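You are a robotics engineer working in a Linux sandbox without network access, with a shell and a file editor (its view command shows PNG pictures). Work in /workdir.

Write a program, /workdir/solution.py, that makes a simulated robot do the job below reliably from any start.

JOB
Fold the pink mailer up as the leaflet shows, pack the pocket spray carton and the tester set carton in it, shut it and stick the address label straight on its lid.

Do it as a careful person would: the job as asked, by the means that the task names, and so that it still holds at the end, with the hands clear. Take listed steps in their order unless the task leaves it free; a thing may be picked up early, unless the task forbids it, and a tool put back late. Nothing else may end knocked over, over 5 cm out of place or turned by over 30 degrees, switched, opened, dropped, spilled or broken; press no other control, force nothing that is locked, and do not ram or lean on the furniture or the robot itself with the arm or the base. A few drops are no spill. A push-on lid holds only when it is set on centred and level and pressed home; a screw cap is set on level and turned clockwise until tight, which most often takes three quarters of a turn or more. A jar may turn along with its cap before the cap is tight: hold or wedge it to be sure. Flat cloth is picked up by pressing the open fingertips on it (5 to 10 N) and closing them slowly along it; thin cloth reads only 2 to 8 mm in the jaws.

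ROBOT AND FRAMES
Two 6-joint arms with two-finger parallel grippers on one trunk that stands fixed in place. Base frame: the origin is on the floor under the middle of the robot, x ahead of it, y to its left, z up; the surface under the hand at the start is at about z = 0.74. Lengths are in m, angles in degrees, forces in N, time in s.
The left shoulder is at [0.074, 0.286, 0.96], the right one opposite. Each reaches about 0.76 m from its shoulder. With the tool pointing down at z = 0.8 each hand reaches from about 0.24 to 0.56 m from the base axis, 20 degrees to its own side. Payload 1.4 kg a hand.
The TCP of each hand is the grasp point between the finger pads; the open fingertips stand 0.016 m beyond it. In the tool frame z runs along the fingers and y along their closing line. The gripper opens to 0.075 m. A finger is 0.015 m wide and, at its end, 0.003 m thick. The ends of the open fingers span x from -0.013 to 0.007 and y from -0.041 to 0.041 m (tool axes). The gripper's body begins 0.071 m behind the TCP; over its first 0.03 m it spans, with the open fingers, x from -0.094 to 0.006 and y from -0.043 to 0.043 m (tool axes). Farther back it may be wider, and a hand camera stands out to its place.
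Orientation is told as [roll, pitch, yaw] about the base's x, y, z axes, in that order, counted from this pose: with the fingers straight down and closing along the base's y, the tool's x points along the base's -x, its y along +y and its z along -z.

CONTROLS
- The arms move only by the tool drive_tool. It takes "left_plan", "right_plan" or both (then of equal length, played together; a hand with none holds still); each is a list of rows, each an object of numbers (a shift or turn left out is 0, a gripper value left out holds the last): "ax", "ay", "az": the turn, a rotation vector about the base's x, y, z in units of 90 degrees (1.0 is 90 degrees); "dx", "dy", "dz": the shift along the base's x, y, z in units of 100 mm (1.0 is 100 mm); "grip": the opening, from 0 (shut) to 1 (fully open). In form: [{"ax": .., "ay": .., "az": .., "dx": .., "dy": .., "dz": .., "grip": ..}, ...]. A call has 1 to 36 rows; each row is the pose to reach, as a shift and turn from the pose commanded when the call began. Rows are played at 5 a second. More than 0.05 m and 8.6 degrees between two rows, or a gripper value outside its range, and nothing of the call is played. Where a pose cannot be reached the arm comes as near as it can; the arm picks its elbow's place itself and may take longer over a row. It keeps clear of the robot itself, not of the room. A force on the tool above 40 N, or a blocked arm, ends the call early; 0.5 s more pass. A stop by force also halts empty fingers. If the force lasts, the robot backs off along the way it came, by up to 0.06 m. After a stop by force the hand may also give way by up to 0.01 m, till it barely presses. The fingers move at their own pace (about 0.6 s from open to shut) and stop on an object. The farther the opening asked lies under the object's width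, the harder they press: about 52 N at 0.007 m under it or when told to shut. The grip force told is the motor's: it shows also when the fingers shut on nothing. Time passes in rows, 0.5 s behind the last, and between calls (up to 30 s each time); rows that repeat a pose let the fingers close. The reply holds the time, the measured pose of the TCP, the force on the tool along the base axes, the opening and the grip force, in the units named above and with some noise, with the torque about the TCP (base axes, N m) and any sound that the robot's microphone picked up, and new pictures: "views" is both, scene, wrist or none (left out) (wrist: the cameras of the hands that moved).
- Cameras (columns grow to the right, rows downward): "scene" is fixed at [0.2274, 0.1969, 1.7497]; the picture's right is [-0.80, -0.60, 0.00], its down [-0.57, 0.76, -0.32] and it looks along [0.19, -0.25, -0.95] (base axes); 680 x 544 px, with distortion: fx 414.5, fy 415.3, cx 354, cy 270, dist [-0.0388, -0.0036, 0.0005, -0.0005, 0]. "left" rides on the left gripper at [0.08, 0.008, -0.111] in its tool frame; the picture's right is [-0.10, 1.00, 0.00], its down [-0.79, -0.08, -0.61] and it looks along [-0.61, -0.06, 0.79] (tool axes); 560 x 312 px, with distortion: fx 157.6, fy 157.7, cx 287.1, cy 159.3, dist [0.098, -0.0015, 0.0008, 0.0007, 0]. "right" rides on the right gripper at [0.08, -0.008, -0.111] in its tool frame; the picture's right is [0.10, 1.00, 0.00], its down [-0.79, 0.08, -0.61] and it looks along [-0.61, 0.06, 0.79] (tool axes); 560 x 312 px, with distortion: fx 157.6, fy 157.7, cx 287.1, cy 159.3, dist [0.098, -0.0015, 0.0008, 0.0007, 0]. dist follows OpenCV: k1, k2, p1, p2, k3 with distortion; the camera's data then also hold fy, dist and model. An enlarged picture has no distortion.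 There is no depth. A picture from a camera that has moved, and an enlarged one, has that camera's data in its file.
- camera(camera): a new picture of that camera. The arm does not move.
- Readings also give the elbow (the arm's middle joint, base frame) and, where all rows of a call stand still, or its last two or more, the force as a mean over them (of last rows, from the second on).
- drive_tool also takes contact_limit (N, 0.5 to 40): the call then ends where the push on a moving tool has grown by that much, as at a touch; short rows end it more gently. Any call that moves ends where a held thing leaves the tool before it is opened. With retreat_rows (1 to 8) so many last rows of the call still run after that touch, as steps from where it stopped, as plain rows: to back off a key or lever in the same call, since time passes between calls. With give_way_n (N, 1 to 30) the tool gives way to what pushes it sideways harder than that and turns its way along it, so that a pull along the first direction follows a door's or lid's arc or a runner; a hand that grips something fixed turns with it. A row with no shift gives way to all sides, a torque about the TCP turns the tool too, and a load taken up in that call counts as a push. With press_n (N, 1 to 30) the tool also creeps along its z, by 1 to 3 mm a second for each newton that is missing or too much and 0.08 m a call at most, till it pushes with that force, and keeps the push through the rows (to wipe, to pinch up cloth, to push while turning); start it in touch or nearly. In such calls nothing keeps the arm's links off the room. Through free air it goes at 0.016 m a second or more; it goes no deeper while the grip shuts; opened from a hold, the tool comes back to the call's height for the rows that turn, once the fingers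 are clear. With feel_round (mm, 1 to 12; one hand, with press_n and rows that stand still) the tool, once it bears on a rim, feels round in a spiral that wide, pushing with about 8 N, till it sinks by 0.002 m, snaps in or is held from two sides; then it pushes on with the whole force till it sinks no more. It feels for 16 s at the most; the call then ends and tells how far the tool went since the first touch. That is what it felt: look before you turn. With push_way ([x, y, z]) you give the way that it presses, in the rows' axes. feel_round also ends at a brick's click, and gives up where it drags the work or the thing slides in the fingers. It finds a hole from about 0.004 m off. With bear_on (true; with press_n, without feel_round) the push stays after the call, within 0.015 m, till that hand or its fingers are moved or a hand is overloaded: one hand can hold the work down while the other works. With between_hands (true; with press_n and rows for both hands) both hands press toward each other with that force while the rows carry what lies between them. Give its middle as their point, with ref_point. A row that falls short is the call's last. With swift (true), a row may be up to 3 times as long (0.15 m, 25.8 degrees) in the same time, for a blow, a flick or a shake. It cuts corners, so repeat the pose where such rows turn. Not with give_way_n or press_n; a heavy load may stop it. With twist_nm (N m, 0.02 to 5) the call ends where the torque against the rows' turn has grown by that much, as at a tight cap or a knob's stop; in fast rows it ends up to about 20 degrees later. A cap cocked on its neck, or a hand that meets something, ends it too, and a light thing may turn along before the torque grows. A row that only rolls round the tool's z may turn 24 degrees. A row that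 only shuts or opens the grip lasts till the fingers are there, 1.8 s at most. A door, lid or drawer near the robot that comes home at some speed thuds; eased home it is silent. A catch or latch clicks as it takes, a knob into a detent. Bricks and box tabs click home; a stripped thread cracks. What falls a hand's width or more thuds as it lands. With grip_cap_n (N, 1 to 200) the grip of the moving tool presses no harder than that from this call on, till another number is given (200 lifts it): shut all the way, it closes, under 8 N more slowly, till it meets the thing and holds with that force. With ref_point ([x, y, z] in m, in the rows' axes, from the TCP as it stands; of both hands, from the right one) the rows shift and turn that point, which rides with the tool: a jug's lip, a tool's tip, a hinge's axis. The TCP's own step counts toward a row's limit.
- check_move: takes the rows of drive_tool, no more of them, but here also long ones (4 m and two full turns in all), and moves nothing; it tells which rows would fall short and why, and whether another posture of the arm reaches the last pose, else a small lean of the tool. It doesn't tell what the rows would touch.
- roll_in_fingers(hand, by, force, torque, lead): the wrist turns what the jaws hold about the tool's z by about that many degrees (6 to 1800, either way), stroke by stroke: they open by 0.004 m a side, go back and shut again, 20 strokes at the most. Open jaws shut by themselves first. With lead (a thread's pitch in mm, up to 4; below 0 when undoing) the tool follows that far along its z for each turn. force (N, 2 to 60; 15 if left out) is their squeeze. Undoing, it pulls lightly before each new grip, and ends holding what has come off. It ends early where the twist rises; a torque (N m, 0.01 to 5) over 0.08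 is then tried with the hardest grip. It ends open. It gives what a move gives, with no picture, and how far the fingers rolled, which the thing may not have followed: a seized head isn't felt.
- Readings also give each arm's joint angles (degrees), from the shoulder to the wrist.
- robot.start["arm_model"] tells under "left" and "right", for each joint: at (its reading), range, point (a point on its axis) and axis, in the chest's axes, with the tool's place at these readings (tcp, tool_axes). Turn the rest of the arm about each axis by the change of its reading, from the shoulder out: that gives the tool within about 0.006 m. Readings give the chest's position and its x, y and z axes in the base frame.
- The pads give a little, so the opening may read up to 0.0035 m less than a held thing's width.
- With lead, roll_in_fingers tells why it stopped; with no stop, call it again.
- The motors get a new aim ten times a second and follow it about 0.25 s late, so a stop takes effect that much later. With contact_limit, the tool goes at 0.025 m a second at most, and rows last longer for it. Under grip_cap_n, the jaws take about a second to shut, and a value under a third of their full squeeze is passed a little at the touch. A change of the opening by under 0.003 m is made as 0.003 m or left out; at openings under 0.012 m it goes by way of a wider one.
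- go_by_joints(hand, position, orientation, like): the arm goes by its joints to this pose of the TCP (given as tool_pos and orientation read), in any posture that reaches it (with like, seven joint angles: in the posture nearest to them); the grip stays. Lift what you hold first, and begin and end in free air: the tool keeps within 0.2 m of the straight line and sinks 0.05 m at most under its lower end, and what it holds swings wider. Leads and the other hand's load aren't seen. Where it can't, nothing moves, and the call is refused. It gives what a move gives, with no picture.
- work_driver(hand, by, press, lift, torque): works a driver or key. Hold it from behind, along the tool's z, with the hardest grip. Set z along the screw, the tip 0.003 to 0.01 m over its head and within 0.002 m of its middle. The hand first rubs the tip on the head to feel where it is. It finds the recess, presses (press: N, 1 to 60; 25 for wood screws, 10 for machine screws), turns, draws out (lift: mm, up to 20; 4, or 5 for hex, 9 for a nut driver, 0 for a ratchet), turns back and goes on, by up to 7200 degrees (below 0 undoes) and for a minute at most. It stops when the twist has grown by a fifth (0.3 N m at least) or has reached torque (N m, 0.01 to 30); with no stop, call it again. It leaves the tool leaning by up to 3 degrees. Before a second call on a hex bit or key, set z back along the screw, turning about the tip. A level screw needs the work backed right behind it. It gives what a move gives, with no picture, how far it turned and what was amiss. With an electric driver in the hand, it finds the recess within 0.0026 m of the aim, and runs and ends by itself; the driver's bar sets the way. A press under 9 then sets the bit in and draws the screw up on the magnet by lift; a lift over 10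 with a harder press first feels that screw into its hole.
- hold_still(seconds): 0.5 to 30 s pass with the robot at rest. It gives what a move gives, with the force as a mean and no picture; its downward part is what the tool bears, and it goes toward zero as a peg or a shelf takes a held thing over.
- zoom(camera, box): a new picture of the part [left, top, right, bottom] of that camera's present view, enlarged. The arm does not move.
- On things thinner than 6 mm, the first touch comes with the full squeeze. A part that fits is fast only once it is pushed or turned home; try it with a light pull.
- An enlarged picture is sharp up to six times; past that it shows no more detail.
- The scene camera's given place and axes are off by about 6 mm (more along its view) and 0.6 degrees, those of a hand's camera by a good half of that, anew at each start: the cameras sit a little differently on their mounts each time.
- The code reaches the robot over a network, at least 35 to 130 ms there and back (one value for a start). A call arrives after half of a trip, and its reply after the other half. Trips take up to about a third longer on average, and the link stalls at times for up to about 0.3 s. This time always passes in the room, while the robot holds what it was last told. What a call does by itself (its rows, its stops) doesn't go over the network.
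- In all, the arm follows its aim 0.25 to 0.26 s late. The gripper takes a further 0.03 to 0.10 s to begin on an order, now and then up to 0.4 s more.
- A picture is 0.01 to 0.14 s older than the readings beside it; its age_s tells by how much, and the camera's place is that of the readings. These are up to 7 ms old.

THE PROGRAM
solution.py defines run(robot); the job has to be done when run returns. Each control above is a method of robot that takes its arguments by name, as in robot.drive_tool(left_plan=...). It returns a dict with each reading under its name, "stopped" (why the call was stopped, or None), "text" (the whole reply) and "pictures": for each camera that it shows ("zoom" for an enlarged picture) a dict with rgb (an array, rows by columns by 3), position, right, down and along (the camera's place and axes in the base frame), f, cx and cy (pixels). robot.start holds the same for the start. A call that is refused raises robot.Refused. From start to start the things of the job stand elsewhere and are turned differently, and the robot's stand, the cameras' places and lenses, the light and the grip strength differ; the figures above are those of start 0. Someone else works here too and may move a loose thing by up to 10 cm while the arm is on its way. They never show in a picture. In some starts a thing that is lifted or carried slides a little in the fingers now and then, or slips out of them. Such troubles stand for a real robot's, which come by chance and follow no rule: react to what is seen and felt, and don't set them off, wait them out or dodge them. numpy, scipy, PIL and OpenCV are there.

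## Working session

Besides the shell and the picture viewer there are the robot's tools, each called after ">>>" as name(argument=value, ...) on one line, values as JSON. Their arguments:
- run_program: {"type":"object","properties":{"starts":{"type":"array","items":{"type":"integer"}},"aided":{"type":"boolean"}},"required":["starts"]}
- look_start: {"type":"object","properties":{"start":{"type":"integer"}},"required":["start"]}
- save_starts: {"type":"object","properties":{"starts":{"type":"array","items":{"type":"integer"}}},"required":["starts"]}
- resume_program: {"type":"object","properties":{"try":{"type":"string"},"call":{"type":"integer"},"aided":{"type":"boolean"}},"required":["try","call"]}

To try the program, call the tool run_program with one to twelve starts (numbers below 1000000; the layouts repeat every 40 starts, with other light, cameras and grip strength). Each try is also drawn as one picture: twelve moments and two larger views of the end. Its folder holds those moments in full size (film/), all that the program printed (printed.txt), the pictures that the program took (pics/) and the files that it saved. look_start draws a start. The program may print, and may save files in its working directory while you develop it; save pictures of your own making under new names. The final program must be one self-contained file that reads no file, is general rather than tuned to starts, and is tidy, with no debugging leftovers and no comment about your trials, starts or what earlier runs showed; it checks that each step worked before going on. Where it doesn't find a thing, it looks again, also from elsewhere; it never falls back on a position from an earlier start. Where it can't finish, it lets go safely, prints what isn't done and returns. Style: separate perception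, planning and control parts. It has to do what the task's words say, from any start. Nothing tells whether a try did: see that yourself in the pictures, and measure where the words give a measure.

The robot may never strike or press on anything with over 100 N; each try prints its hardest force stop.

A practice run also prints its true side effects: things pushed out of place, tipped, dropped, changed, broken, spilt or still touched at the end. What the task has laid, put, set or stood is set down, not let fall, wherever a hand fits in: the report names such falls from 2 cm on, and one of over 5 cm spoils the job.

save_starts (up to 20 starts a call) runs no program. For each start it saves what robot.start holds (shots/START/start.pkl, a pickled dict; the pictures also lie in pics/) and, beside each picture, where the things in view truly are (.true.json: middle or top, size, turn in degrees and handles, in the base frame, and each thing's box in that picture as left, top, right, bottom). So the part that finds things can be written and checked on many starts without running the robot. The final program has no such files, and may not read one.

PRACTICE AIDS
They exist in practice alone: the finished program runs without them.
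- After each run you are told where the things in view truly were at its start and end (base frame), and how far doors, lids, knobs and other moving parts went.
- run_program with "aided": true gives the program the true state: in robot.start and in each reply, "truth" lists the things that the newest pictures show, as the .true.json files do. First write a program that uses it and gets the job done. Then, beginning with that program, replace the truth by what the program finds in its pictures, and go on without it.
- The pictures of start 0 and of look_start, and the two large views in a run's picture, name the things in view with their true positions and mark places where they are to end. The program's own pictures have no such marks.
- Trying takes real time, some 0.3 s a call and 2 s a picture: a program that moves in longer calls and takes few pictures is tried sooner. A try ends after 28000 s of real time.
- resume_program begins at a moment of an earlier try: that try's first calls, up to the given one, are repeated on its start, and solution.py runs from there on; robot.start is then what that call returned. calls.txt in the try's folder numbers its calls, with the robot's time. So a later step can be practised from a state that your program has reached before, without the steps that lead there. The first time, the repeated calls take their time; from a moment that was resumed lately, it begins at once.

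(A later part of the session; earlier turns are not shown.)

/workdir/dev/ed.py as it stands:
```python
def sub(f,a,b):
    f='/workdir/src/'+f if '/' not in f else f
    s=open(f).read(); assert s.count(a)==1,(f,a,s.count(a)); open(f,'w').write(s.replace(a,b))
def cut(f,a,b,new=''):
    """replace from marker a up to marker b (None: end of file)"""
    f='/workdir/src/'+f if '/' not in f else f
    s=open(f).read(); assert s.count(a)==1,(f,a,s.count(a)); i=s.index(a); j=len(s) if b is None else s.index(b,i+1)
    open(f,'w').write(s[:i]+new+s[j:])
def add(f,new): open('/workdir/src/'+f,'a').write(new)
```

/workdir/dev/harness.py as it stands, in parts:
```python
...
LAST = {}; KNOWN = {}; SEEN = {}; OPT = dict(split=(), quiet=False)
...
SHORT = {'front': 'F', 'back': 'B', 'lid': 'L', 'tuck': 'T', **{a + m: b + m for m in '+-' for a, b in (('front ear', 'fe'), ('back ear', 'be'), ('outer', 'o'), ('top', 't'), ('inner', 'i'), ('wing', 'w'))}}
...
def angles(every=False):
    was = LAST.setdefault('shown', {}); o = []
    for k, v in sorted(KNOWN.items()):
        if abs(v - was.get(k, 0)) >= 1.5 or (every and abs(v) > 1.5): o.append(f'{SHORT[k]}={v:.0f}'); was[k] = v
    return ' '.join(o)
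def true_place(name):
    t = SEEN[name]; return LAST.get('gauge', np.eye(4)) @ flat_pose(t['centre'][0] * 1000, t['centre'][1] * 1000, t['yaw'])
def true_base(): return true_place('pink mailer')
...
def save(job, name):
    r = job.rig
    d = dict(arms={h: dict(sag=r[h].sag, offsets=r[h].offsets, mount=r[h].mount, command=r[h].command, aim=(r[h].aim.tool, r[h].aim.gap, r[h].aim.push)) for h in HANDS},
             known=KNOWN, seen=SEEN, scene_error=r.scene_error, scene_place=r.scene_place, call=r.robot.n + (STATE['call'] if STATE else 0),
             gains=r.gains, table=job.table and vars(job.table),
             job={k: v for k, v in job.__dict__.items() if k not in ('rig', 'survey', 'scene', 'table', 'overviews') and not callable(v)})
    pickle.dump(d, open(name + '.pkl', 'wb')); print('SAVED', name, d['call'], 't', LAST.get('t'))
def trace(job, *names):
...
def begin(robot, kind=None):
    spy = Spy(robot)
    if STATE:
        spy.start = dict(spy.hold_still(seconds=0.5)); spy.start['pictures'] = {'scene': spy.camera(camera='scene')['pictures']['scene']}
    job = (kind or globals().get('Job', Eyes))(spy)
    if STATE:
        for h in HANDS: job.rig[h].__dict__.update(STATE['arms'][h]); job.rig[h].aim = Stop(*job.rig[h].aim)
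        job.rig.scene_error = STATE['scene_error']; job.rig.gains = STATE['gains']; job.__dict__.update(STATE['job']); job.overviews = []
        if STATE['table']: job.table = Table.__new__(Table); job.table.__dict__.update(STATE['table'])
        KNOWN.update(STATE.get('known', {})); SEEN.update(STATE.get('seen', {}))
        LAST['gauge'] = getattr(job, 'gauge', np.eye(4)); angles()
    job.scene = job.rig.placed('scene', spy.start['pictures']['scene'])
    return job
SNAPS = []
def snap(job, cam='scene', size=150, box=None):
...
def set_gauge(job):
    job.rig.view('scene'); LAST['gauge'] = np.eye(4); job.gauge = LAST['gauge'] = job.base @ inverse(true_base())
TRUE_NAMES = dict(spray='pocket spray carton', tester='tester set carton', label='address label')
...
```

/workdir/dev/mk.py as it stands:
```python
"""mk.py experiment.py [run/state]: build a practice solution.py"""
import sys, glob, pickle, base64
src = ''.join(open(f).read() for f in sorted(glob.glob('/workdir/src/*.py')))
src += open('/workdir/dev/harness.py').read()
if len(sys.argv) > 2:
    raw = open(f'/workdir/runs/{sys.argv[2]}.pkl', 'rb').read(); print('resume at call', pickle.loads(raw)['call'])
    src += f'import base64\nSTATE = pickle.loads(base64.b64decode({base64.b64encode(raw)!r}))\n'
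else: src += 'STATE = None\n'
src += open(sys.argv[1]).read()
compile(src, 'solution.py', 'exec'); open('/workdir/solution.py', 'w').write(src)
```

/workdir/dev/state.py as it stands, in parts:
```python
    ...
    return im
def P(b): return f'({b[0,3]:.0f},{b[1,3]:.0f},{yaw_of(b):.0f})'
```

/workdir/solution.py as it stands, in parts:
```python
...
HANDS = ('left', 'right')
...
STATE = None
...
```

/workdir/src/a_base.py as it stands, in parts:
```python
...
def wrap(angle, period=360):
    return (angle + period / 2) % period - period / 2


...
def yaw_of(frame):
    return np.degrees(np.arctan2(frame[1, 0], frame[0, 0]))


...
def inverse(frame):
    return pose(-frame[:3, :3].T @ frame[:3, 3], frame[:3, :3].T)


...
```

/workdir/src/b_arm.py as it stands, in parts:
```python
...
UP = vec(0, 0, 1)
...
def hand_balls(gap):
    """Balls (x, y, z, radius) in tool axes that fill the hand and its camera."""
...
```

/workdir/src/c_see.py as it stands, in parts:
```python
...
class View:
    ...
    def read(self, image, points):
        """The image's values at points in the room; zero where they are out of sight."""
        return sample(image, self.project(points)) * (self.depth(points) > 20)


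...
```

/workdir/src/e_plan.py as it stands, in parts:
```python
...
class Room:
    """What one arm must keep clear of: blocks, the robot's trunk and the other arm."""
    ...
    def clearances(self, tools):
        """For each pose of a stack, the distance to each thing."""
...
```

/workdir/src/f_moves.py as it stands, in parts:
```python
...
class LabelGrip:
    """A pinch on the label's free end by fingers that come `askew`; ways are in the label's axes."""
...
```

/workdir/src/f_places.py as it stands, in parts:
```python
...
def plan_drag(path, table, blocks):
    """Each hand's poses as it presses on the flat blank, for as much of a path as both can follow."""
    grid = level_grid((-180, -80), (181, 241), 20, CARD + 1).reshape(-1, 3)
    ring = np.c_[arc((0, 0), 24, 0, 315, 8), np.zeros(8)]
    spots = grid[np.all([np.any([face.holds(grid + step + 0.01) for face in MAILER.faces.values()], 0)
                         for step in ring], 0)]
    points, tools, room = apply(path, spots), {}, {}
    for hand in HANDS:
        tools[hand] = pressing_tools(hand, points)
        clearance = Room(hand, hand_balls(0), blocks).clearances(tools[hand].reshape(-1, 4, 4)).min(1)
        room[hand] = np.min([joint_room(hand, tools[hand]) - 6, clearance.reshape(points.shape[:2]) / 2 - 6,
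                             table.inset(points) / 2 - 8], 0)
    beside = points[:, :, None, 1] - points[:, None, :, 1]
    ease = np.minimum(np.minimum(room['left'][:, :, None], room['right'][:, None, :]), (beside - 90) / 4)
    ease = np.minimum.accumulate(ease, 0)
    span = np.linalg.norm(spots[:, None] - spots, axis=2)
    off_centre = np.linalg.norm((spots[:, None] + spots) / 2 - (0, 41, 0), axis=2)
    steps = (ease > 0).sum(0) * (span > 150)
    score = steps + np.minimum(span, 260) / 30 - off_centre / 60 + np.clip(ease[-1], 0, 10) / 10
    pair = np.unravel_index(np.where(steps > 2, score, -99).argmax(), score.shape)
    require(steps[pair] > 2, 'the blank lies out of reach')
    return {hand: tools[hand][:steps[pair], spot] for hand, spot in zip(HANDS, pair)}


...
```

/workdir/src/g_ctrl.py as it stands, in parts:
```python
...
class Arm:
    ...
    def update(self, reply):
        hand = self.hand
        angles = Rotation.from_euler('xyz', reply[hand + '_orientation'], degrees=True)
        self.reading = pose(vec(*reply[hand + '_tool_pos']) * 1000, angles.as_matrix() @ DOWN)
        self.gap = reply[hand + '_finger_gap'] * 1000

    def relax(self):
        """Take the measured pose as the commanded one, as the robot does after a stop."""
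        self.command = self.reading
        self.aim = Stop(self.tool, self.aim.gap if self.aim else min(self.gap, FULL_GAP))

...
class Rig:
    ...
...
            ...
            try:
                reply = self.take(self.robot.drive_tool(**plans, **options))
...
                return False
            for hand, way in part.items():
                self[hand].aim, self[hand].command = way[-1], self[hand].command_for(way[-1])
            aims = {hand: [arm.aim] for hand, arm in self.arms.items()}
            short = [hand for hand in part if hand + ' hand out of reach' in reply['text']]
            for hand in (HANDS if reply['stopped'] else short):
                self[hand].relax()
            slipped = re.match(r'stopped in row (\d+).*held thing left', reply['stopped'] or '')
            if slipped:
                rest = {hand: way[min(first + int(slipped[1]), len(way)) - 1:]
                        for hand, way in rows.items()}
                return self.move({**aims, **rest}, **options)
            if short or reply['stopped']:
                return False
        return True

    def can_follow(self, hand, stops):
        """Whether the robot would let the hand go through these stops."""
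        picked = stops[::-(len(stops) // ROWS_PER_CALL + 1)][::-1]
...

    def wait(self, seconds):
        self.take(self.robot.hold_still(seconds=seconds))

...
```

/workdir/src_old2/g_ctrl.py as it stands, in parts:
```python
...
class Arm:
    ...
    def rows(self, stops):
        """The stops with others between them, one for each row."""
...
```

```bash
        blocks = [TABLE_TOP, *self.obstacles()]
        if self.base is not None:
            blocks += mailer_blocks(self.base, self.folds)
        return Room(hand, np.vstack([hand_balls(gap), self.loads[hand]]), blocks, arm_balls(
            other.hand, other.aim.tool[None], np.vstack([GUARD_BALL, hand_balls(other.gap)])))

    def travel(self, hand, goal):
        """Through free air to a stop."""
        arm = self.rig[hand]
        gap = arm.aim.gap if goal.gap is None else goal.gap
        room = self.room(hand, max(gap, arm.gap))
        options = []
        for path in plan_travel(room, arm.aim.tool, goal.tool)[:5]:
            gaps = np.interp(range(len(path)), (len(path) * 0.3, len(path) * 0.7), (arm.aim.gap, gap))
            options.append([Stop(tool, opening, speed=190) for tool, opening in zip(path, gaps)]
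                           + [Stop(goal.tool, gap)])
        self.go(hand, *next((way for way in options if self.rig.can_follow(hand, way)), options[0]))
        arm.learn_sag()

    def park(self, *hands):
        for hand in hands:
            self.let_go(hand)
            goal = tool_pose(hand, PARKED)
            if np.linalg.norm((self.rig[hand].aim.tool - goal)[:3, 3]) > 5:
                self.travel(hand, Stop(goal))

    def play(self, hand, way, **options):
        self.go(hand, *(stop.placed(self.base) for stop in way), **options)

    def work(self, hand, way, **options):
        """Go to the start of a way that is given in the mailer's axes and follow it."""
        self.travel(hand, way[0].placed(self.base))
        self.play(hand, way[1:], **options)

    def back_off(self, hand, shift):
        """Ease the push, then draw back."""
        here = Stop(self.rig[hand].tool)
        self.go(hand, here, here.moved(shift))

    def let_go(self, hand):
        """Free the mailer from a hand that pinches it or presses on it."""
        if hand in self.holds:
            place, way_back = self.holds.pop(hand)
            here = Stop(self.rig[hand].tool)
            self.go(hand, here, *[here.but(gap=44, rest=0.4)] * (place in GRIPS),
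                    here.moved(self.base[:3, :3] @ way_back, speed=100))

    def stand_clear(self):
        """After a mishap: take the load off both hands, free them and park them."""
        for hand in HANDS:
            arm = self.rig[hand]
            with suppress(Failure):
                if hand not in self.holds and self.room(hand, arm.gap).clearances(arm.tool[None]).min() < 5:
                    self.go(hand, Stop(arm.tool), Stop(gap=min(arm.gap + 14, FULL_GAP), rest=0.4),
                            grip_cap_n=FULL_GRIP)
                    self.back_off(hand, UP * 15 - arm.tool[:3, 2] * 50)
        for hand in HANDS:
            with suppress(Failure):
                self.park(hand)

    def insist(self, step, *details, tries=3):
        """Do a step, which checks its own result, until it has worked."""
        for attempt in range(1, tries + 1):
            try:
                return step(*details)
            except Failure:
                if attempt == tries:
                    raise
                self.stand_clear()
''')
sub('h_job.py',"self.ways_back = {}","self.holds = {}")
sub('h_job.py',"PARKED = vec(-40, 5, 98, 72, 90, 0)\n","PARKED = vec(-40, 5, 98, 72, 90, 0)\nFULL_GRIP = 200\n")
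sub('a_base.py',"import re\n","import re\nfrom contextlib import suppress\n")
add('i_eyes.py','''
    def loose_folds(self):
        """The creases that may have sprung a little, with the degrees by which they may be off."""
        spreads = {'back': 3, 'front': 3, 'lid': 2, 'outer+': 1.5, 'outer-': 1.5}
        return {**spreads, **{name: 6 for name in self.folds if name[:4] in ('tuck', 'wing') or 'ear' in name}}

    def view_of(self, hand, point, *lean_of_hand):
        self.let_go(hand)
        self.travel(hand, Stop(plan_look(self.room(hand), point, *lean_of_hand), FULL_GAP))
        return self.rig.view(hand)

    def mailer_view(self, hand, height=20):
        point = apply(self.base, UP * height) + (0, SIDE[hand] * 50, 0)
        return self.view_of(hand, point, 35)

    def spot_mailer(self, views):
        found = locate(views, MAILER, self.base, self.folds, self.loose_folds())
        if found:
            self.base, self.folds = found
        return bool(found)

    def look(self, hand):
        """Find the mailer anew with this hand's camera, if need be with the others too."""
        if not self.spot_mailer([self.mailer_view(hand)]):
            self.park(hand)
            views = [self.rig.view('scene'), self.look_from(hand, self.base[:3, 3], 300, 20, 12, 0)]
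            require(self.spot_mailer(views) and self.spot_mailer([self.mailer_view(hand)]),
                    'the mailer is not where it was')

    def measure(self, hand, creases, angles, height=20):
        """The angle of a fold that has just been made."""
        views = [self.mailer_view(hand, height)]
        self.folds.update(dict.fromkeys(creases, scan_fold(views, self.base, self.folds, creases, angles)))
        self.base, self.folds, _ = refine(views, MAILER, self.base, self.folds, self.loose_folds())
        return self.folds[creases[0]]

    def approach(self, hand, way_of):
        """Go to the start of a way on the free mailer, making sure there that it has not been moved."""
        for _ in range(3):
            self.look(hand)
            way = way_of()
            self.travel(hand, way[0].placed(self.base))
            if not was_moved([self.rig.view(hand)], MAILER, self.base, self.folds):
                return way[1:]
        raise Failure('the mailer does not lie still')

    def look_at(self, name):
        """Find a carton or the label anew from close by; search the table if it is gone."""
        hand, shape = 'right' if name == 'label' else 'left', SHAPES[name]
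        for attempt in range(3):
            place = self.places[name]
            found = locate([self.view_of(hand, place[:3, 3], 15 * attempt)], shape, place)
            if found:
                self.places[name] = found[0]
                if apart(found[0], place) < 40:
                    return
            else:
                self.park(hand)
                self.overviews = [self.rig.view('scene')]
                self.find_thing(name)
        raise Failure(f'the {name} cannot be made out')
''')
cut('i_eyes.py',"    def find_things(self):","        self.table = Table",'''    def find_thing(self, name):
        if name == 'label':
            self.places[name] = self.find(SHAPES[name], range(-180, 0, 9), ['right'], TABLE + FEEDER[2])
        else:
            self.places[name] = self.find(SHAPES[name], range(0, 180, 9), ['left'])

    def find_things(self):
        for view in self.overviews:
            self.rig.place_again(view)
        for name in SHAPES:
            self.find_thing(name)
''')
sub('c_see.py','''def fold_evidence(''','''def was_moved(views, shape, base, folds={}):
    """Whether pictures from close by, which may show little of a thing, speak against its pose."""
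    spots = shape.points('spots', base, folds)
    votes = np.array([view.read(view.votes(shape.colour), spots) for view in views])
    found, _, agreed = refine(views, shape, base, folds)
    return (votes < 0).sum() > 0.12 * max(abs(votes).sum(), 60) or (agreed > 25 and apart(found, base, 50) > 7)


def fold_evidence(''')
sub('c_see.py',"""    grid = pixels.reshape(-1, 1, 2) if pixels.ndim < 3 else pixels
""","""    if not pixels.size:
        return pixels[..., 0]
    grid = pixels.reshape(-1, 1, 2) if pixels.ndim < 3 else pixels
""")
sub('g_ctrl.py',"""            reply = self.take(self.robot.drive_tool(
                **{hand + '_plan': self[hand].plan(part[hand]) for hand in part}, **options))
""","""            plans = {hand + '_plan': self[hand].plan(part[hand]) for hand in part}
            try:
                reply = self.take(self.robot.drive_tool(**plans, **options))
            except self.robot.Refused:
                return False
""")
sub('g_ctrl.py',"""        reply = self.robot.check_move(**{hand + '_plan': self[hand].plan(picked)})
        return 'fall short' not in reply['text']""","""        with suppress(self.robot.Refused):
            return 'fall short' not in self.robot.check_move(**{hand + '_plan': self[hand].plan(picked)})['text']""")
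E
cat > src/j_steps.py <<'E'


# ============================================================== control: the steps

DRAG_FORCE = 13
CARTON_GRIP = 20


class Handling(Eyes):
    """Taking hold of the mailer and the cartons and moving them about."""

    def hold(self, hand, place):
        """Pinch the mailer at one of the GRIPS or press on its base, unless the hand does so already."""
        if self.holds.get(hand, [None])[0] == place:
            return

        def way():
            return pinch_way(hand, place, self.folds[GRIPS[place][0]]) if place in GRIPS else hold_down_way(hand)

        self.let_go(OTHER[hand])
        stops = self.approach(hand, way)
        self.holds[hand] = place, (way()[0].tool - stops[0].tool)[:3, 3]
        self.play(hand, stops)
        require(place not in GRIPS or 0.6 < self.rig[hand].gap < 5, 'the fingers missed the card')

    def route(self, stage, mover):
        """The path to a better place for a stage, with cartons cleared off it; None if this one will do."""
        for _ in range(4):
            goal = stage.best_place(self.table, self.places)
            here, there = stage.rating(np.array([self.base, goal]), self.table, self.places)
            path = self.base[None] if here < there + 2.5 else plan_slide(mover, self.base, goal, self.table, self.places)
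            swept = np.vstack([stage.swept(path[-1:]), mover.swept(path)])
            blocking = [name for name in CARTONS if name in self.places
                        and in_the_way(name, self.places[name], swept)]
            if not blocking:
                break
            self.insist(self.put_aside, blocking[0], swept)
        return path if len(path) > 1 else None

    def drag(self, path):
        """Press both hands on the flat blank and draw it along as much of a path as they can."""
        tools, pressed = plan_drag(path, self.table, self.obstacles()), UP * -DRAG_FORCE
        for hand in HANDS:
            self.travel(hand, Stop(pose(UP * 35) @ tools[hand][0], 0))
        if not was_moved([self.rig.view(hand) for hand in HANDS], MAILER, self.base):
            ways = {}
            for hand in HANDS:
                down, steps = Stop(tools[hand][0], speed=LANDING), np.diff(tools[hand][:, :3, 3], axis=0)
                pulls = steps / np.maximum(np.linalg.norm(steps, axis=1, keepdims=True), 3) * DRAG_FORCE / 2
                ways[hand] = [down.moved(UP * 16, speed=80), down, down.but(push=pressed)], [
                    Stop(tool, push=pressed + pull, speed=70) for tool, pull in zip(tools[hand][1:], pulls)]
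            self.move({hand: ways[hand][0] for hand in HANDS})
            self.move_together({hand: ways[hand][1] + [Stop(push=pressed)] for hand in HANDS})
            self.base = path[len(tools['left']) - 1]
            self.move({hand: [Stop(self.rig[hand].tool), Stop(pose(UP * 40) @ self.rig[hand].tool)]
                       for hand in HANDS})
        self.park('right')
        self.look('left')
        self.park('left')

    def move_together(self, ways):
        self.move(ways, in_step=True)

    def lay_out_blank(self):
        stage, mover = wall_stage(), Stage(LID_LEFT, {}, {}, np.array([(0, 41, 0)]) + BASE_CORNERS / 2)
        for _ in range(8):
            path = self.route(stage, mover)
            if path is None:
                return
            self.drag(path)
        raise Failure('the blank does not follow the hands')

    def bring(self, stage, hand, place):
        """Pinch the mailer and slide it to where there is room for a stage."""
        mover = Stage(stage.facing, self.folds, {hand: pinch_way(hand, place, 90)[-1:]})
        path = self.route(stage, mover)
        self.hold(hand, place)
        if path is not None:
            aim = self.rig[hand].aim
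            held = inverse(self.base) @ aim.tool
            self.go(hand, Stop(), *(Stop(base @ held, speed=80) for base in path[1:]), Stop(push=aim.push))
            self.base = path[-1]

    def carton_room(self, name):
        return Room('left', hand_balls(CARTONS[name][1] + 20), self.obstacles(name) + mailer_blocks(self.base, self.folds))

    def draw_nearer(self, name):
        """Press on a carton that lies too far off to be gripped, and pull it towards the arm."""
        top = apply(self.places[name], UP * CARTONS[name][2])
        pull = unit((vec(330, 250, 0) - top) * (1, 1, 0))
        shift = max((pull * length for length in (100, 80, 60, 40)), key=lambda shift: min(10, *(
            block.distance(top + shift) - 55 for block in self.carton_room(name).blocks)))
        leans = [lean('left', 0, forward, yaw) for forward in (15, 30, 45, 60) for yaw in (0, -30)]
        rotation = max(leans, key=lambda axes: min(10, *(
            joint_room('left', tip_at(top + step, axes)) for step in (0, UP * 14, shift))))
        above, down, pressed = press_on(top, rotation, 7)
        self.travel('left', above.moved(UP * 15))
        self.go('left', above, down, pressed, pressed.moved(shift, push=pressed.push + pull * 3, speed=50),
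                Stop(push=pressed.push))
        self.places[name] = pose(shift) @ self.places[name]
        self.back_off('left', UP * 40)

    def move_carton(self, name, goal_of):
        """Pick a carton up and set it down at the pose that `goal_of` gives."""
        hand, width = 'left', CARTONS[name][1]
        self.park('right')
        for _ in range(5):
            self.look_at(name)
            place = self.places[name]
            ease, held, goal = plan_carry(self.carton_room(name), name, place, goal_of())
            if ease < 0:
                self.draw_nearer(name)
                continue
            grip = Stop(place @ held, width + 20, speed=50)
            self.travel(hand, grip.moved(UP * 35))
            if not was_moved([self.rig.view(hand)], SHAPES[name], place):
                break
        else:
            raise Failure('a carton cannot be reached')
        self.go(hand, grip)
        self.go(hand, Stop(gap=0, rest=1.2), grip_cap_n=CARTON_GRIP)
        self.loads[hand] = carton_balls(name, held)
        del self.places[name]
        try:
            low = Stop(goal @ held, 0, speed=40)
            self.go(hand, grip.moved(UP * 25, gap=0))
            require(abs(self.rig[hand].gap - width) < 6, 'a carton slipped from the fingers')
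            self.travel(hand, low.moved(goal[:3, 2] * (70 if goal[2, 3] > TABLE + 5 else 25)))
            require(abs(self.rig[hand].gap - width) < 6, 'a carton slipped from the fingers')
            place = goal
            self.go(hand, low)
        finally:
            self.places[name], self.loads[hand] = place, np.zeros((0, 4))
        self.go(hand, Stop(gap=width + 5, rest=0.6), grip_cap_n=FULL_GRIP)
        self.back_off(hand, goal[:3, 2] * 80)

    def put_aside(self, name, swept):
        self.move_carton(name, lambda: pose(UP * 1.5) @ plan_parking(
            self.carton_room(name), name, self.table, self.places, swept))
        self.places[name][2, 3] = TABLE
        self.look_at(name)
        self.park('left')


class Job(Handling):
    """The steps of the leaflet. Each looks at what it has done and fails if that is not right."""

    def raise_back_wall(self):
        self.hold('right', 'base')
        self.look('left')
        if self.folds.get('back', 0) < 10:
            self.work('left', prise_way())
            self.play('left', back_wall_way())
        else:
            self.work('left', back_wall_way())
        self.folds['back'] = WALLS_UP['back']
        require(self.measure('left', ['back'], range(0, 125, 4), 70) > 68, 'the back wall does not stand')

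    def raise_front_wall(self):
        under, bend = front_wall_way()
        if self.folds.get('front', 0) < 25:
            self.hold('left', 'lid')
            self.look('right')
            self.travel('right', under[0].placed(self.base))
            tilt = tilt_way(self.folds['back'])
            self.play('left', tilt)
            self.play('right', under[1:])
            self.play('left', tilt[-2:-1])
            self.let_go('left')
            self.work('left', hold_down_way('left'))
            self.holds['left'] = 'base', UP * 14
        else:
            self.hold('left', 'base')
            self.look('right')
            self.work('right', under)
        self.play('right', bend)
        self.folds['front'] = WALLS_UP['front']
        require(self.measure('right', ['front'], range(0, 125, 4)) > 74, 'the front wall does not stand')

    def fold_ear(self, hand, wall):
        ear = f'{wall} ear{MARK[hand]}'
        self.hold(OTHER[hand], 'lid' if (hand, wall) == ('right', 'back') else 'front')
        self.look(hand)
        self.work(hand, ear_way(hand, wall))
        self.folds[ear] = 90
        require(self.measure(hand, [ear], range(0, 125, 5)) > 65, f'a {wall} ear does not stay in')

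    def scoop_side_flap(self, hand):
        """The other hand lifts the mailer, so that this one gets under the flap."""
        holder, (way, lifts) = OTHER[hand], scoop_way(hand)
        held = self.rig[holder].aim
        loose = held.but(push=(0, 0, 0), speed=80)
        self.travel(hand, way[0].placed(self.base))
        self.go(holder, loose, loose.moved(UP * lifts[0]))
        self.play(hand, way[1:2])
        self.move_together({holder: [loose.moved(UP * lift, speed=200) for lift in lifts[2:]],
                            hand: [stop.placed(self.base).but(speed=200) for stop in way[2:]]})
        self.go(holder, loose.but(speed=LANDING), held)

    def seat_tab(self, hand):
        """Lean on the inner wall, then free the outer one: the pad drags the tab into its slot."""
        holder, arm = OTHER[hand], self.rig[hand]
        outward = self.base[:3, 0] * -SIDE[hand]
        held, leaning = self.rig[holder].aim, Stop(arm.tool, push=outward * 8.5 - UP * 12)
        self.move({hand: [leaning], holder: [Stop(push=outward * -4 - UP * 12)]})
        self.go(hand, leaning.moved(outward * 4 - UP * 2, gap=15, rest=0.8))
        self.move({hand: [Stop(arm.tool)], holder: [held]})
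        self.go(hand, Stop(gap=24, rest=0.4))
        self.back_off(hand, arm.tool[:3, 2] * -75)

    def roll_side_wall(self, hand):
        self.hold(OTHER[hand], 'lid' if hand == 'right' else 'front')
        self.look(hand)
        self.rig.heard = ''
        self.scoop_side_flap(hand)
        self.play(hand, roll_way(hand))
        self.seat_tab(hand)
        self.folds.update(side_folded(hand))
        self.look(hand)
        self.work(hand, click_way(hand))
        require('click' in self.rig.heard, 'a side wall does not lock')

    def fold_side(self, hand):
        self.insist(self.bring, side_stage(hand), OTHER[hand], 'front')
        self.insist(self.fold_ear, hand, 'front')
        self.insist(self.fold_ear, hand, 'back')
        self.insist(self.roll_side_wall, hand)
        self.park(hand)

    def pack(self, name):
        self.park('right')
        self.look('left')
        self.move_carton(name, lambda: packed_place(name, self.base))
        del self.places[name]

    def fold_wing(self, hand):
        wing = 'wing' + MARK[hand]
        self.hold(OTHER[hand], 'tuck')
        self.look(hand)
        self.work(hand, wing_way(hand))
        self.folds[wing] = 100
        require(self.measure(hand, [wing], range(0, 135, 5), 130) > 85, 'a wing does not stay in')
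        self.park(hand)

    def fold_tuck(self, hand):
        self.hold(hand, 'tuck')
        self.play(hand, tuck_way(hand))
        del self.holds[hand]
        self.folds['tuck'] = 42
        require(self.measure(hand, ['tuck'], range(0, 95, 5), 170) > 25, 'the tuck flap does not stay bent')

    def shut_lid(self, hand):
        way = self.approach(hand, lambda: lid_way(hand, self.folds))
        self.play(hand, way, grip_cap_n=10)
        self.go(hand, Stop(), grip_cap_n=FULL_GRIP)
        self.folds.update(SHUT)
        require(self.measure(hand, ['lid'], range(0, 95, 5), 50) > 84, 'the lid does not stay shut')
        self.park(hand)

    def take_label(self, grip):
        self.look('right')
        for _ in range(3):
            self.look_at('label')
            way = [stop.placed(self.places['label']) for stop in grip.take_way() + grip.peel_way()]
            self.travel('right', way[0])
            if not was_moved([self.rig.view('right')], SHAPES['label'], self.places['label']):
                break
        self.go('right', *way[1:])

    def lay_label(self, grip):
        way = [stop.placed(LABEL_SPOT) for stop in grip.lay_way()]
        self.loads['right'] = grip.label_balls()
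        self.work('right', way)
        self.loads['right'] = np.zeros((0, 4))

    def press_label(self):
        self.play('right', self.approach('right', smooth_way))

    def get_ready(self):
        self.insist(self.calibrate, HIGH_LOOKS)
        self.find_things()
        self.insist(self.lay_out_blank)
        self.insist(self.calibrate, CLOSE_LOOKS)

    def fold_walls(self):
        self.insist(self.raise_back_wall)
        self.park('right')
        self.insist(self.raise_front_wall)
        self.park('right')

    def fold_sides(self):
        for hand in ('right', 'left'):
            self.fold_side(hand)

    def pack_cartons(self):
        for name in CARTONS:
            self.insist(self.pack, name)

    def shut(self):
        hand, self.label_grip = plan_finish(self.table, self.places['label'])
        self.insist(self.bring, lid_stage(hand, self.label_grip), OTHER[hand], 'tuck')
        self.insist(self.fold_wing, hand)
        self.insist(self.fold_wing, OTHER[hand])
        self.insist(self.fold_tuck, hand)
        self.insist(self.shut_lid, hand)

    def label(self):
        self.insist(self.take_label, self.label_grip)
        self.lay_label(self.label_grip)
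        self.insist(self.press_label)
E
python3 - <<'E'
exec(open('/workdir/dev/ed.py').read())
sub('f_moves.py',"    def lay_way(self","""    def label_balls(self):
        \"\"\"Balls in tool axes that fill the label in the jaws.\"\"\"
        spots = [(u, v, 0) for u in (-20, 20) for v in (25, 55)]
        return np.c_[apply(inverse(self.at(0, 0, 0).tool), spots), [14] * len(spots)]

    def lay_way(self""")
sub('g_ctrl.py','''    def rows(self, stops):
        """The stops with others between them, one for each row."""
        here, rows = self.aim, []
        for stop in stops:
''','''    def legs(self, stops, least=None):
        """For each stop, the stops that lead there, one for each row and no fewer than `least` says."""
        here, legs = self.aim, []
        for stop, fewest in zip(stops, least or [1] * len(stops)):
            rows = []
''')
sub('g_ctrl.py',"/ 7.8, 1) - 0.01))","/ 7.8, fewest) - 0.01))")
sub('g_ctrl.py',"""            rows += rows[-1:] * round(there.rest * ROWS_PER_SECOND)
            here = there
        return rows
""","""            legs.append(rows + rows[-1:] * round(there.rest * ROWS_PER_SECOND))
            here = there
        return legs
""")
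sub('g_ctrl.py','''    def move(self, ways, **options):
        """Play each hand's stops; False if that was cut short."""
        rows = {hand: self[hand].rows(stops) for hand, stops in ways.items()}
''','''    def move(self, ways, in_step=False, **options):
        """Play each hand's stops, `in_step` stop by stop; False if that was cut short."""
        least = None
        if in_step:
            least = [max(map(len, pair)) for pair in zip(*(self[hand].legs(ways[hand]) for hand in HANDS))]
        rows = {hand: sum(self[hand].legs(stops, least), []) for hand, stops in ways.items()}
''')
cut('j_steps.py',"    def move_together(","    def lay_out_blank")
sub('j_steps.py',"self.move_together({hand: ways[hand][1] + [Stop(push=pressed)] for hand in HANDS})","self.move({hand: ways[hand][1] + [Stop(push=pressed)] for hand in HANDS}, in_step=True)")
sub('j_steps.py',"""        self.move_together({holder: [loose.moved(UP * lift, speed=200) for lift in lifts[2:]],
                            hand: [stop.placed(self.base).but(speed=200) for stop in way[2:]]})""","""        self.move({holder: [loose.moved(UP * lift, speed=200) for lift in lifts[2:]],
                   hand: [stop.placed(self.base).but(speed=200) for stop in way[2:]]}, in_step=True)""")
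E
cat > /tmp/a.py <<'E'
exec(open('/workdir/dev/state.py').read())
import time, sys
from multiprocessing import Pool
class Dry(Job):
    def __init__(s,base,t,pl): s.base,s.table,s.places,s.folds=base,t,dict(pl),{}; s.o=''; s.dr=[]
    def stand_clear(s): pass
    def insist(s,f,*a): return f(*a)
    def put_aside(s,name,swept):
        p=plan_parking(s.carton_room(name),name,s.table,s.places,swept); s.places[name]=p
        s.o+=f' {name[:2]}>{P(p)}c{(thing_block(name,p).distance(swept[:,:3])-swept[:,3]).min():.0f}'
    def to(s,stage,mover,col):
        path=s.route(stage,mover)
        if path is not None:
            c=mover.costs(path,s.table,s.places); s.o+=' ~'+','.join(f'{k[:2]}{v[2:].max():.0f}' for k,v in c.items() if v[2:].max()>8)
            if not mover.tools:
                p=path; n=0
                while len(p)>2: k=len(plan_drag(p,s.table,s.obstacles())['left']); p=p[k-1:]; n+=1
                s.o+=f'x{n}'
            s.base=path[-1]
        s.o+=P(s.base)+','.join(f'{k[:2]}{v[0]:.0f}' for k,v in stage.costs(s.base[None],s.table,s.places).items() if v[0]>4)
        s.dr.append((apply(s.base,stage.card[stage.card[:,2]<20,:3]),col))
def one(s):
    d=Dry(*offline(s)); t0=time.time()
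    try:
        d.to(wall_stage(),Stage(LID_LEFT, {}, {}, np.array([(0, 41, 0)]) + BASE_CORNERS / 2),(255,0,0)); d.folds=dict(WALLS_UP)
        d.to(side_stage('right'),Stage(-90,d.folds,{'left':pinch_way('left','front',90)[-1:]}),(0,0,255)); d.folds.update(side_folded('right'))
        d.to(side_stage('left'),Stage(-90,d.folds,{'right':pinch_way('right','front',90)[-1:]}),(0,160,0)); d.folds=dict(TRAY)
        d.o+=' E'+','.join(f'{plan_carry(d.carton_room(n),n,d.places[n],packed_place(n,d.base))[0]:.0f}' for n in CARTONS)
        h,g=plan_finish(d.table,d.places['label']); st=lid_stage(h,g); b=st.best_place(d.table,{'label':d.places['label']})
        d.o+=f' {h[0]}L{g.slope},{g.askew},{g.flip}{P(b)}'+','.join(f'{k[:2]}{v[0]:.0f}' for k,v in st.costs(b[None],d.table,{'label':d.places['label']}).items() if v[0]>3)
    except Failure as e: d.o+=' FAIL '+str(e)
    return f'{s:2d}{d.o} {time.time()-t0:.0f}s',chart(d.table,d.places,d.dr)
with Pool(2) as p: R=p.map(one,[int(a) for a in sys.argv[1:]] or [s for s in range(20) if s!=13],1)
print('\n'.join(r[0] for r in R)); montage([r[1] for r in R if r[1] is not None],1320)
E
cp /tmp/a.py dev/dry.py; OMP_NUM_THREADS=1 OPENBLAS_NUM_THREADS=1 python3 dev/dry.py
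```

```text
 0 ~x1(405,-90,8) ~(390,-45,-90)(390,-45,-90) E12,12 lL60,0,-1(375,0,-90) 19s
 1 ~x1(405,-60,16) ~(375,-30,-90)(375,-30,-90) E12,10 rL60,-15,1(375,-105,-90)ri8 19s
 2 sp>(605,285,120)c60 ~x2(375,-15,8) ~(360,120,-82) ~(390,-15,-90) E10,12 lL60,0,-1(375,0,-90) 25s
 3 ~x1(450,-120,0) ~(390,-75,-90)(390,-75,-90) E12,10 lL60,0,-1(390,15,-90) 17s
 4 ~x1(375,15,0) ~(420,30,-90)(420,30,-90) E12,12 lL60,-45,1(375,0,-82) 17s
 5 ~x2(435,-30,8)la8 sp>(230,330,90)c61 ~(390,165,-82) ~(375,-15,-98) E12,12 lL60,0,-1(375,0,-90) 24s
 6 sp>(260,285,30)c51 ~x1(375,-60,16) ~(360,45,-82) ~(405,-45,-90) E12,12 lL60,15,-1(375,0,-90) 22s
 7 ~x1(420,-60,0) ~(390,0,-90)(390,0,-90) E12,12 lL60,0,-1(375,0,-90) 14s
 8 ~x1(420,-75,8)te7 ~(375,0,-82)la6 ~(390,-30,-90) E12,12 lL60,30,-1(360,-15,-90) 17s
 9 sp>(260,360,0)c41 ~x1(420,60,0) ~(420,105,-90)(420,105,-90) E12,12 lL70,0,-1(375,0,-90) 19s
10 ~x2(435,-15,0) ~(390,30,-90)(390,30,-90) E12,12 lL60,0,-1(375,0,-90) 18s
11 ~x1(405,30,-8) ~(420,75,-82)(420,75,-82) E12,12 lL60,0,-1(375,0,-90) 15s
12 ~x1(405,-75,-16) ~(405,-15,-90)(405,-15,-90) E12,12 lL60,0,-1(390,15,-90) 15s
14 te>(545,360,0)c40 ~x2(375,45,-8) ~(390,45,-90)(390,45,-90) E12,12 lL60,0,-1(375,0,-90) 21s
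15 ~x1(405,-30,8)te6 ~(420,15,-82)(420,15,-82) E12,12 lL60,0,-1(375,0,-90) 13s
16 sp>(320,345,90)c51 ~x1(405,-15,-0) ~(390,30,-90)(390,30,-90) E12,12 lL60,0,-1(375,0,-90) 20s
17 te>(335,315,0)c59 ~x2(420,-30,-8) ~(435,75,-90) ~(405,-45,-90) E12,12 lL60,0,-1(375,0,-90) 24s
18 ~x1(480,-45,0) sp>(260,330,60)c51 ~(405,105,-82) ~(405,60,-90) E12,10 lL60,15,-1(375,0,-90) 20s
19 ~x1(450,30,0) ~(345,90,-74)la7 ~(405,45,-90) E12,12 lL60,0,-1(375,0,-90) 14s
```

```bash
cd /workdir && python3 - <<'E'
exec(open('/workdir/dev/ed.py').read())
H='/workdir/dev/harness.py'
sub(H,"'table', 'overviews') and not callable(v)})","'table', 'overviews', 'label_grip') and not callable(v)})\n    if hasattr(job, 'label_grip'): g = job.label_grip; d['grip'] = (g.slope, g.askew, g.flip)")
sub(H,"print('SAVED', name, d['call'], 't', LAST.get('t'))","print(f\"[{name} {d['call']}]\")")
sub(H,"        if STATE['table']:","        if 'grip' in STATE: job.label_grip = LabelGrip(*STATE['grip'])\n        if STATE['table']:")
open(H,'a').write('''
def P(b): return f'({b[0,3]:.0f},{b[1,3]:.0f},{yaw_of(b):.0f})'
def verr(job, names=()):
    if LAST.get('truth') is None or 'pink mailer' not in SEEN: return ''
    e = inverse(true_base()) @ job.base
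    return f'<{e[0,3]:.0f},{e[1,3]:.0f},{yaw_of(e):.0f}' + ''.join(f' {SHORT[k]}{v:.0f}/{KNOWN[k]:.0f}' for k, v in job.folds.items() if k in KNOWN and (k in names or abs(v - KNOWN[k]) > 8)) + '>'
def watch(job, override=False, keep=True):
    """log vision errors and step results; optionally put the truth in its place"""
    aided = LAST.get('truth') is not None; last = []; out = []
    def flush(): print(' '.join(out)); out.clear()
    def wrap_method(name, f): g = getattr(job, name); setattr(job, name, lambda *a, **k: f(g, *a, **k))
    def mview(g, *a, **k):
        v = g(*a, **k); last[:] = [v]; LAST['before'] = (job.base, dict(job.folds)); return v
    def dump(tag):
        if not (aided and keep and last): return
        v = last[0]; job.rig.robot.camera(camera='scene'); LAST['n'] = n = job.rig.robot.n + (STATE['call'] if STATE else 0)
        pickle.dump(dict(tag=tag, rgb=v.rgb, frame=v.frame, focal=v.focal, centre=v.centre, dist=v.distortion, clear=v.clear, hand=v.hand, gains=job.rig.gains[v.hand], before=LAST['before'],
                         got=(job.base, dict(job.folds)), base=true_base(), folds=dict(KNOWN)), open(f'view{n:04d}.pkl', 'wb'))
    def look(g, hand):
        try: g(hand)
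        except Failure as e:
            out.append('LOST')
            if not override: dump(('look',)); raise
        dump(('look',)); out.append(hand[0] + verr(job))
        if override: job.base = true_base(); job.folds.update(KNOWN)
    def measure(g, hand, creases, angles, *a):
        r = g(hand, creases, angles, *a); dump(('measure', creases, angles)); out.append('m' + (verr(job, creases) or f'{r:.0f}'))
        if override: job.base = true_base(); job.folds.update(KNOWN); r = KNOWN.get(creases[0], r)
        return r
    def look_at(g, name):
        g(name)
        if aided and TRUE_NAMES[name] in SEEN:
            e = inverse(true_place(TRUE_NAMES[name])) @ job.places[name]; out.append(f'{name[:2]}<{e[0,3]:.0f},{e[1,3]:.0f},{wrap(yaw_of(e), 180):.0f}>')
    def insist(g, step, *a, **k):
        def logged(*a):
            tag = ' '.join([step.__name__] + [x[0] if x in HANDS else x for x in a if isinstance(x, str)])
            try: r = step(*a)
            except Failure as e:
                out.insert(0, f'FAIL {tag}: {e}'); out.append(angles()); flush()
                if OPT.get('snap_fail', True) and len(SNAPS) < 8: snap(job)
                if OPT.get('stop'): raise SystemExit
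                raise
            if step.__name__ == 'calibrate' and aided: set_gauge(job)
            out.insert(0, tag + (P(job.base) if step.__name__ in ('lay_out_blank', 'bring') else '')); out.append(angles()); flush(); return r
        return g(logged, *a, **k)
    for n, f in dict(mailer_view=mview, look=look, measure=measure, look_at=look_at, insist=insist).items(): wrap_method(n, f)
    moved = globals()['was_moved']
    def was_moved(*a):
        r = moved(*a)
        if r: out.append('MOVED')
        return r and not override
    globals()['was_moved'] = was_moved
    return out
PHASES = ['get_ready', 'fold_walls', 'fold_sides', 'pack_cartons', 'shut', 'label']
def phases(job, last='label'):
    try:
        for p in PHASES[getattr(job, 'phase', 0):PHASES.index(last) + 1]:
            getattr(job, p)(); job.phase = PHASES.index(p) + 1; save(job, p)
    except (Failure, SystemExit) as e: print('GAVE UP', e)
''')
E
cat > dev/x1.py <<'E'
def run(robot):
    job = begin(robot); watch(job, True); OPT['stop'] = True
    phases(job)
E
python3 dev/mk.py dev/x1.py
```

```text
(no output)
```

>>> run_program(starts=[7], aided=true)

```text
start 7: the program ran to its end; ended at 69 s after 33 calls; force stops 0; side effects: order box right front ear is still touched; order box left dust is still touched; order box right side is still touched; picture: runs/064_start7/film.png
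truly, at the start (base frame, m): pink mailer middle [0.374, 0.027, 0.741], turned -110.0 degrees; pocket spray carton middle [0.369, 0.295, 0.749], turned -34.0 degrees; pink mailer inside top [0.378, 0.025, 0.742], turned -110.0 degrees; tester set carton middle [0.517, 0.297, 0.748], turned -145.0 degrees; address label middle [0.433, -0.366, 0.815], turned -95.0 degrees; pink mailer left front ear middle [0.335, 0.153, 0.741], turned to -0.0 degrees (shut 90.0, open 0.0); pink mailer left wall top middle [0.424, 0.167, 0.741], turned to -0.0 degrees (shut 90.0, open 0.0); pink mailer left inner wall middle [0.434, 0.196, 0.741], turned to -0.0 degrees (shut 90.0, open 0.0); pink mailer left outer wall middle [0.413, 0.136, 0.741], turned to -0.0 degrees (shut 90.0, open 0.0); pink mailer right front ear middle [0.264, -0.047, 0.741], turned to -0.0 degrees (shut 90.0, open 0.0); pink mailer right wall top middle [0.324, -0.114, 0.741], turned to -0.0 degrees (shut 90.0, open 0.0); pink mailer right outer wall middle [0.335, -0.083, 0.741], turned to -0.0 degrees (shut 90.0, open 0.0); pink mailer right inner wall middle [0.314, -0.143, 0.741], turned to -0.0 degrees (shut 90.0, open 0.0); pink mailer front wall middle [0.298, 0.053, 0.741], turned to 0.0 degrees (shut 90.0, open 0.0); pink mailer left back ear middle [0.484, 0.101, 0.741], turned to 0.0 degrees (shut 90.0, open 0.0); pink mailer right back ear middle [0.413, -0.1, 0.741], turned to 0.0 degrees (shut 90.0, open 0.0)
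truly, at the end (base frame, m): pink mailer middle [0.375, 0.017, 0.741], turned -110.0 degrees; pocket spray carton middle [0.369, 0.295, 0.749], turned -34.0 degrees; pink mailer inside top [0.379, 0.016, 0.743], turned -110.0 degrees; tester set carton middle [0.517, 0.297, 0.748], turned -145.0 degrees; address label middle [0.433, -0.366, 0.815], turned -95.0 degrees; pink mailer left lid wing middle [0.559, 0.055, 0.741], turned to -0.0 degrees (shut 90.0, open 0.0); pink mailer right front ear middle [0.264, -0.056, 0.741], turned to -0.0 degrees (shut 90.0, open 0.0); pink mailer right outer wall middle [0.335, -0.092, 0.741], turned to -0.0 degrees (shut 90.0, open 0.0); pink mailer right wall top middle [0.324, -0.122, 0.741], turned to 0.7 degrees (shut 90.0, open 0.0); pink mailer left back ear middle [0.486, 0.09, 0.741], turned to 0.1 degrees (shut 90.0, open 0.0); pink mailer right inner wall middle [0.313, -0.152, 0.742], turned to 0.0 degrees (shut 90.0, open 0.0); pink mailer lid middle [0.525, -0.037, 0.741], turned to 0.1 degrees (shut 90.0, open 0.0); pink mailer front wall middle [0.3, 0.045, 0.741], turned to 0.1 degrees (shut 90.0, open 0.0); pink mailer back wall middle [0.451, -0.01, 0.741], turned to -0.2 degrees (shut 90.0, open 0.0); pink mailer right back ear middle [0.413, -0.11, 0.741], turned to 0.1 degrees (shut 90.0, open 0.0); pink mailer tuck flap middle [0.596, -0.063, 0.741], turned to 0.2 degrees (shut 90.0, open 0.0)
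truly, parts that move: pink mailer left front ear turns from 90 (shut) to 0 (open) degrees: -0 at the start, -0 to -0 on the way, -0 at the end; pink mailer left wall top turns from 90 (shut) to 0 (open) degrees: -0 at the start, -0 to -0 on the way, -0 at the end; pink mailer left inner wall turns from 90 (shut) to 0 (open) degrees: -0 at the start, -0 to -0 on the way, -0 at the end; pink mailer left outer wall turns from 90 (shut) to 0 (open) degrees: -0 at the start, -0 to -0 on the way, -0 at the end; pink mailer right front ear turns from 90 (shut) to 0 (open) degrees: -0 at the start, -0 to -0 on the way, -0 at the end; pink mailer right wall top turns from 90 (shut) to 0 (open) degrees: -0 at the start, -0 to 0.7 on the way, 0.7 at the end; pink mailer right outer wall turns from 90 (shut) to 0 (open) degrees: -0 at the start, -0 to -0 on the way, -0 at the end; pink mailer right inner wall turns from 90 (shut) to 0 (open) degrees: -0 at the start, -0 to -0 on the way, 0 at the end
calibrate 
!! ["right hand short: row 5 (row 5: the arm would meet the robot's body; short by 0.011 m and 2.0 degrees)"]
FAIL lay_out_blank: a hand was stopped on its way 
GAVE UP
```

```bash
cd /workdir && python3 - <<'E'
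exec(open('/workdir/dev/ed.py').read())
sub('f_places.py',"""        clearance = Room(hand, hand_balls(0), blocks).clearances(tools[hand].reshape(-1, 4, 4)).min(1)
""","""        clearances = Room(hand, hand_balls(0), blocks).clearances(tools[hand].reshape(-1, 4, 4))
        clearance = np.minimum(clearances.min(1), clearances[:, -1] - 40)
""")
sub('g_ctrl.py',"""            if short or reply['stopped']:
""","""            if reply['stopped'] or any(float(by) > 0.03 for by in re.findall(r'short by ([\\d.]+) m', reply['text'])):
""")
sub('g_ctrl.py',"""            for hand in (HANDS if reply['stopped'] else short):
                self[hand].relax()
""","""            for hand in (HANDS if reply['stopped'] else short):
                self[hand].relax()
                if not reply['stopped']:
                    self[hand].aim = part[hand][-1]
""")
E
grep -rh "out of reach" runs/*/printed.txt runs/*/calls.txt | head -5; grep -rh "short" runs/0[3-6]*/printed.txt | grep '!!' | cut -c1-170 | sort | uniq | head; python3 dev/mk.py dev/x1.py
```

```text
TEXT ["right hand out of reach, approached as far as the arm can: row 4 (row 4: the arm would meet the robot's body; short by 0.019 m and 7.0 degrees)"]
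TEXT ["right hand out of reach, approached as far as the arm can: row 2 (row 2: the arm would meet the robot's body; short by 0.006 m and 2.0 degrees)"]
TEXT ["right hand out of reach, approached as far as the arm can: row 1 (row 1: the arm would meet the robot's body; short by 0.006 m and 2.0 degrees)"]
TEXT ["right hand out of reach, approached as far as the arm can: row 1 (row 1: the arm would meet the robot's body; short by 0.007 m and 1.0 degrees)"]
TEXT ["right hand out of reach, approached as far as the arm can: row 1 (row 1: the arm would meet the robot's body; short by 0.006 m and 1.0 degrees)"]
!! ["left hand short: row 4 (row 4: the arm would meet the robot's body; short by 0.007 m and 0.0 degrees)"]
!! ["right hand short: row 5 (row 5: the arm would meet the robot's body; short by 0.011 m and 2.0 degrees)"]
!! ["right hand short: row 9 (row 9: the arm would meet the robot's body; short by 0.022 m and 5.0 degrees)"]
!! ['right hand short: row 1 (row 1: the arm would meet the other arm; short by 0.004 m and 0.0 degrees)', 'the right forearm leant on something, up to 6 N']
!! ['right hand short: row 20 (row 20: joint 6 at its end (1 is at the shoulder); short by 0.005 m and 2.0 degrees)']
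!!TEXT ["left hand out of reach, approached as far as the arm can: row 1 (row 1: the arm can't take that pose from this posture; short by 0.001 m and 3.0 degrees)"]
!!TEXT ["left hand out of reach, approached as far as the arm can: row 3 (row 3: the arm would meet the robot's body; short by 0.007 m and 0.0 degrees)"]
!!TEXT ["left hand out of reach, approached as far as the arm can: row 9 (row 9: the arm can't take that pose from this posture; short by 0.005 m and 4.0 degrees)"]
!!TEXT ["right hand out of reach, approached as far as the arm can: row 1 (row 1: the arm can't take that pose from this posture; short by 0.011 m and 4.0 degrees)"]
!!TEXT ["right hand out of reach, approached as far as the arm can: row 1 (row 1: the arm would meet the robot's body; short by 0.012 m and 0.0 degrees)"]
```

```bash
cd /workdir && python3 - <<'E'
exec(open('/workdir/dev/ed.py').read())
cut('g_ctrl.py',"            if reply['stopped'] or any(float","    def can_follow",'''            if reply['stopped'] or any(float(by) > 0.03 for by in re.findall(r'short by ([\\d.]+) m', reply['text'])):
                return False
            if short and last < count:
                return self.move({hand: way[min(last, len(way) - 1):] for hand, way in rows.items()}, **options)
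        return True

''')
sub('g_ctrl.py',"""                if not reply['stopped']:
                    self[hand].aim = part[hand][-1]
""","")
E
cat > dev/x1.py <<'E'
def run(robot):
    job = begin(robot); watch(job, True); OPT['stop'] = True
    def go(rows):
        r = robot.drive_tool(right_plan=rows); print(r['right_tool_pos'], 'short' in r['text'])
    z = dict(dx=0.0)
    go([dict(dx=-k * .3, dz=-k * .05) for k in (1, 2, 1, 0, 0)]); go([z, z])
    go([dict(dx=.4 * k) for k in (*range(1, 13), *range(11, -1, -1), 0)]); go([z, z]); go([z, z])
    job.rig.wait(0.5); job.rig['right'].relax()
    phases(job)
E
python3 dev/mk.py dev/x1.py
```

```text
(no output)
```

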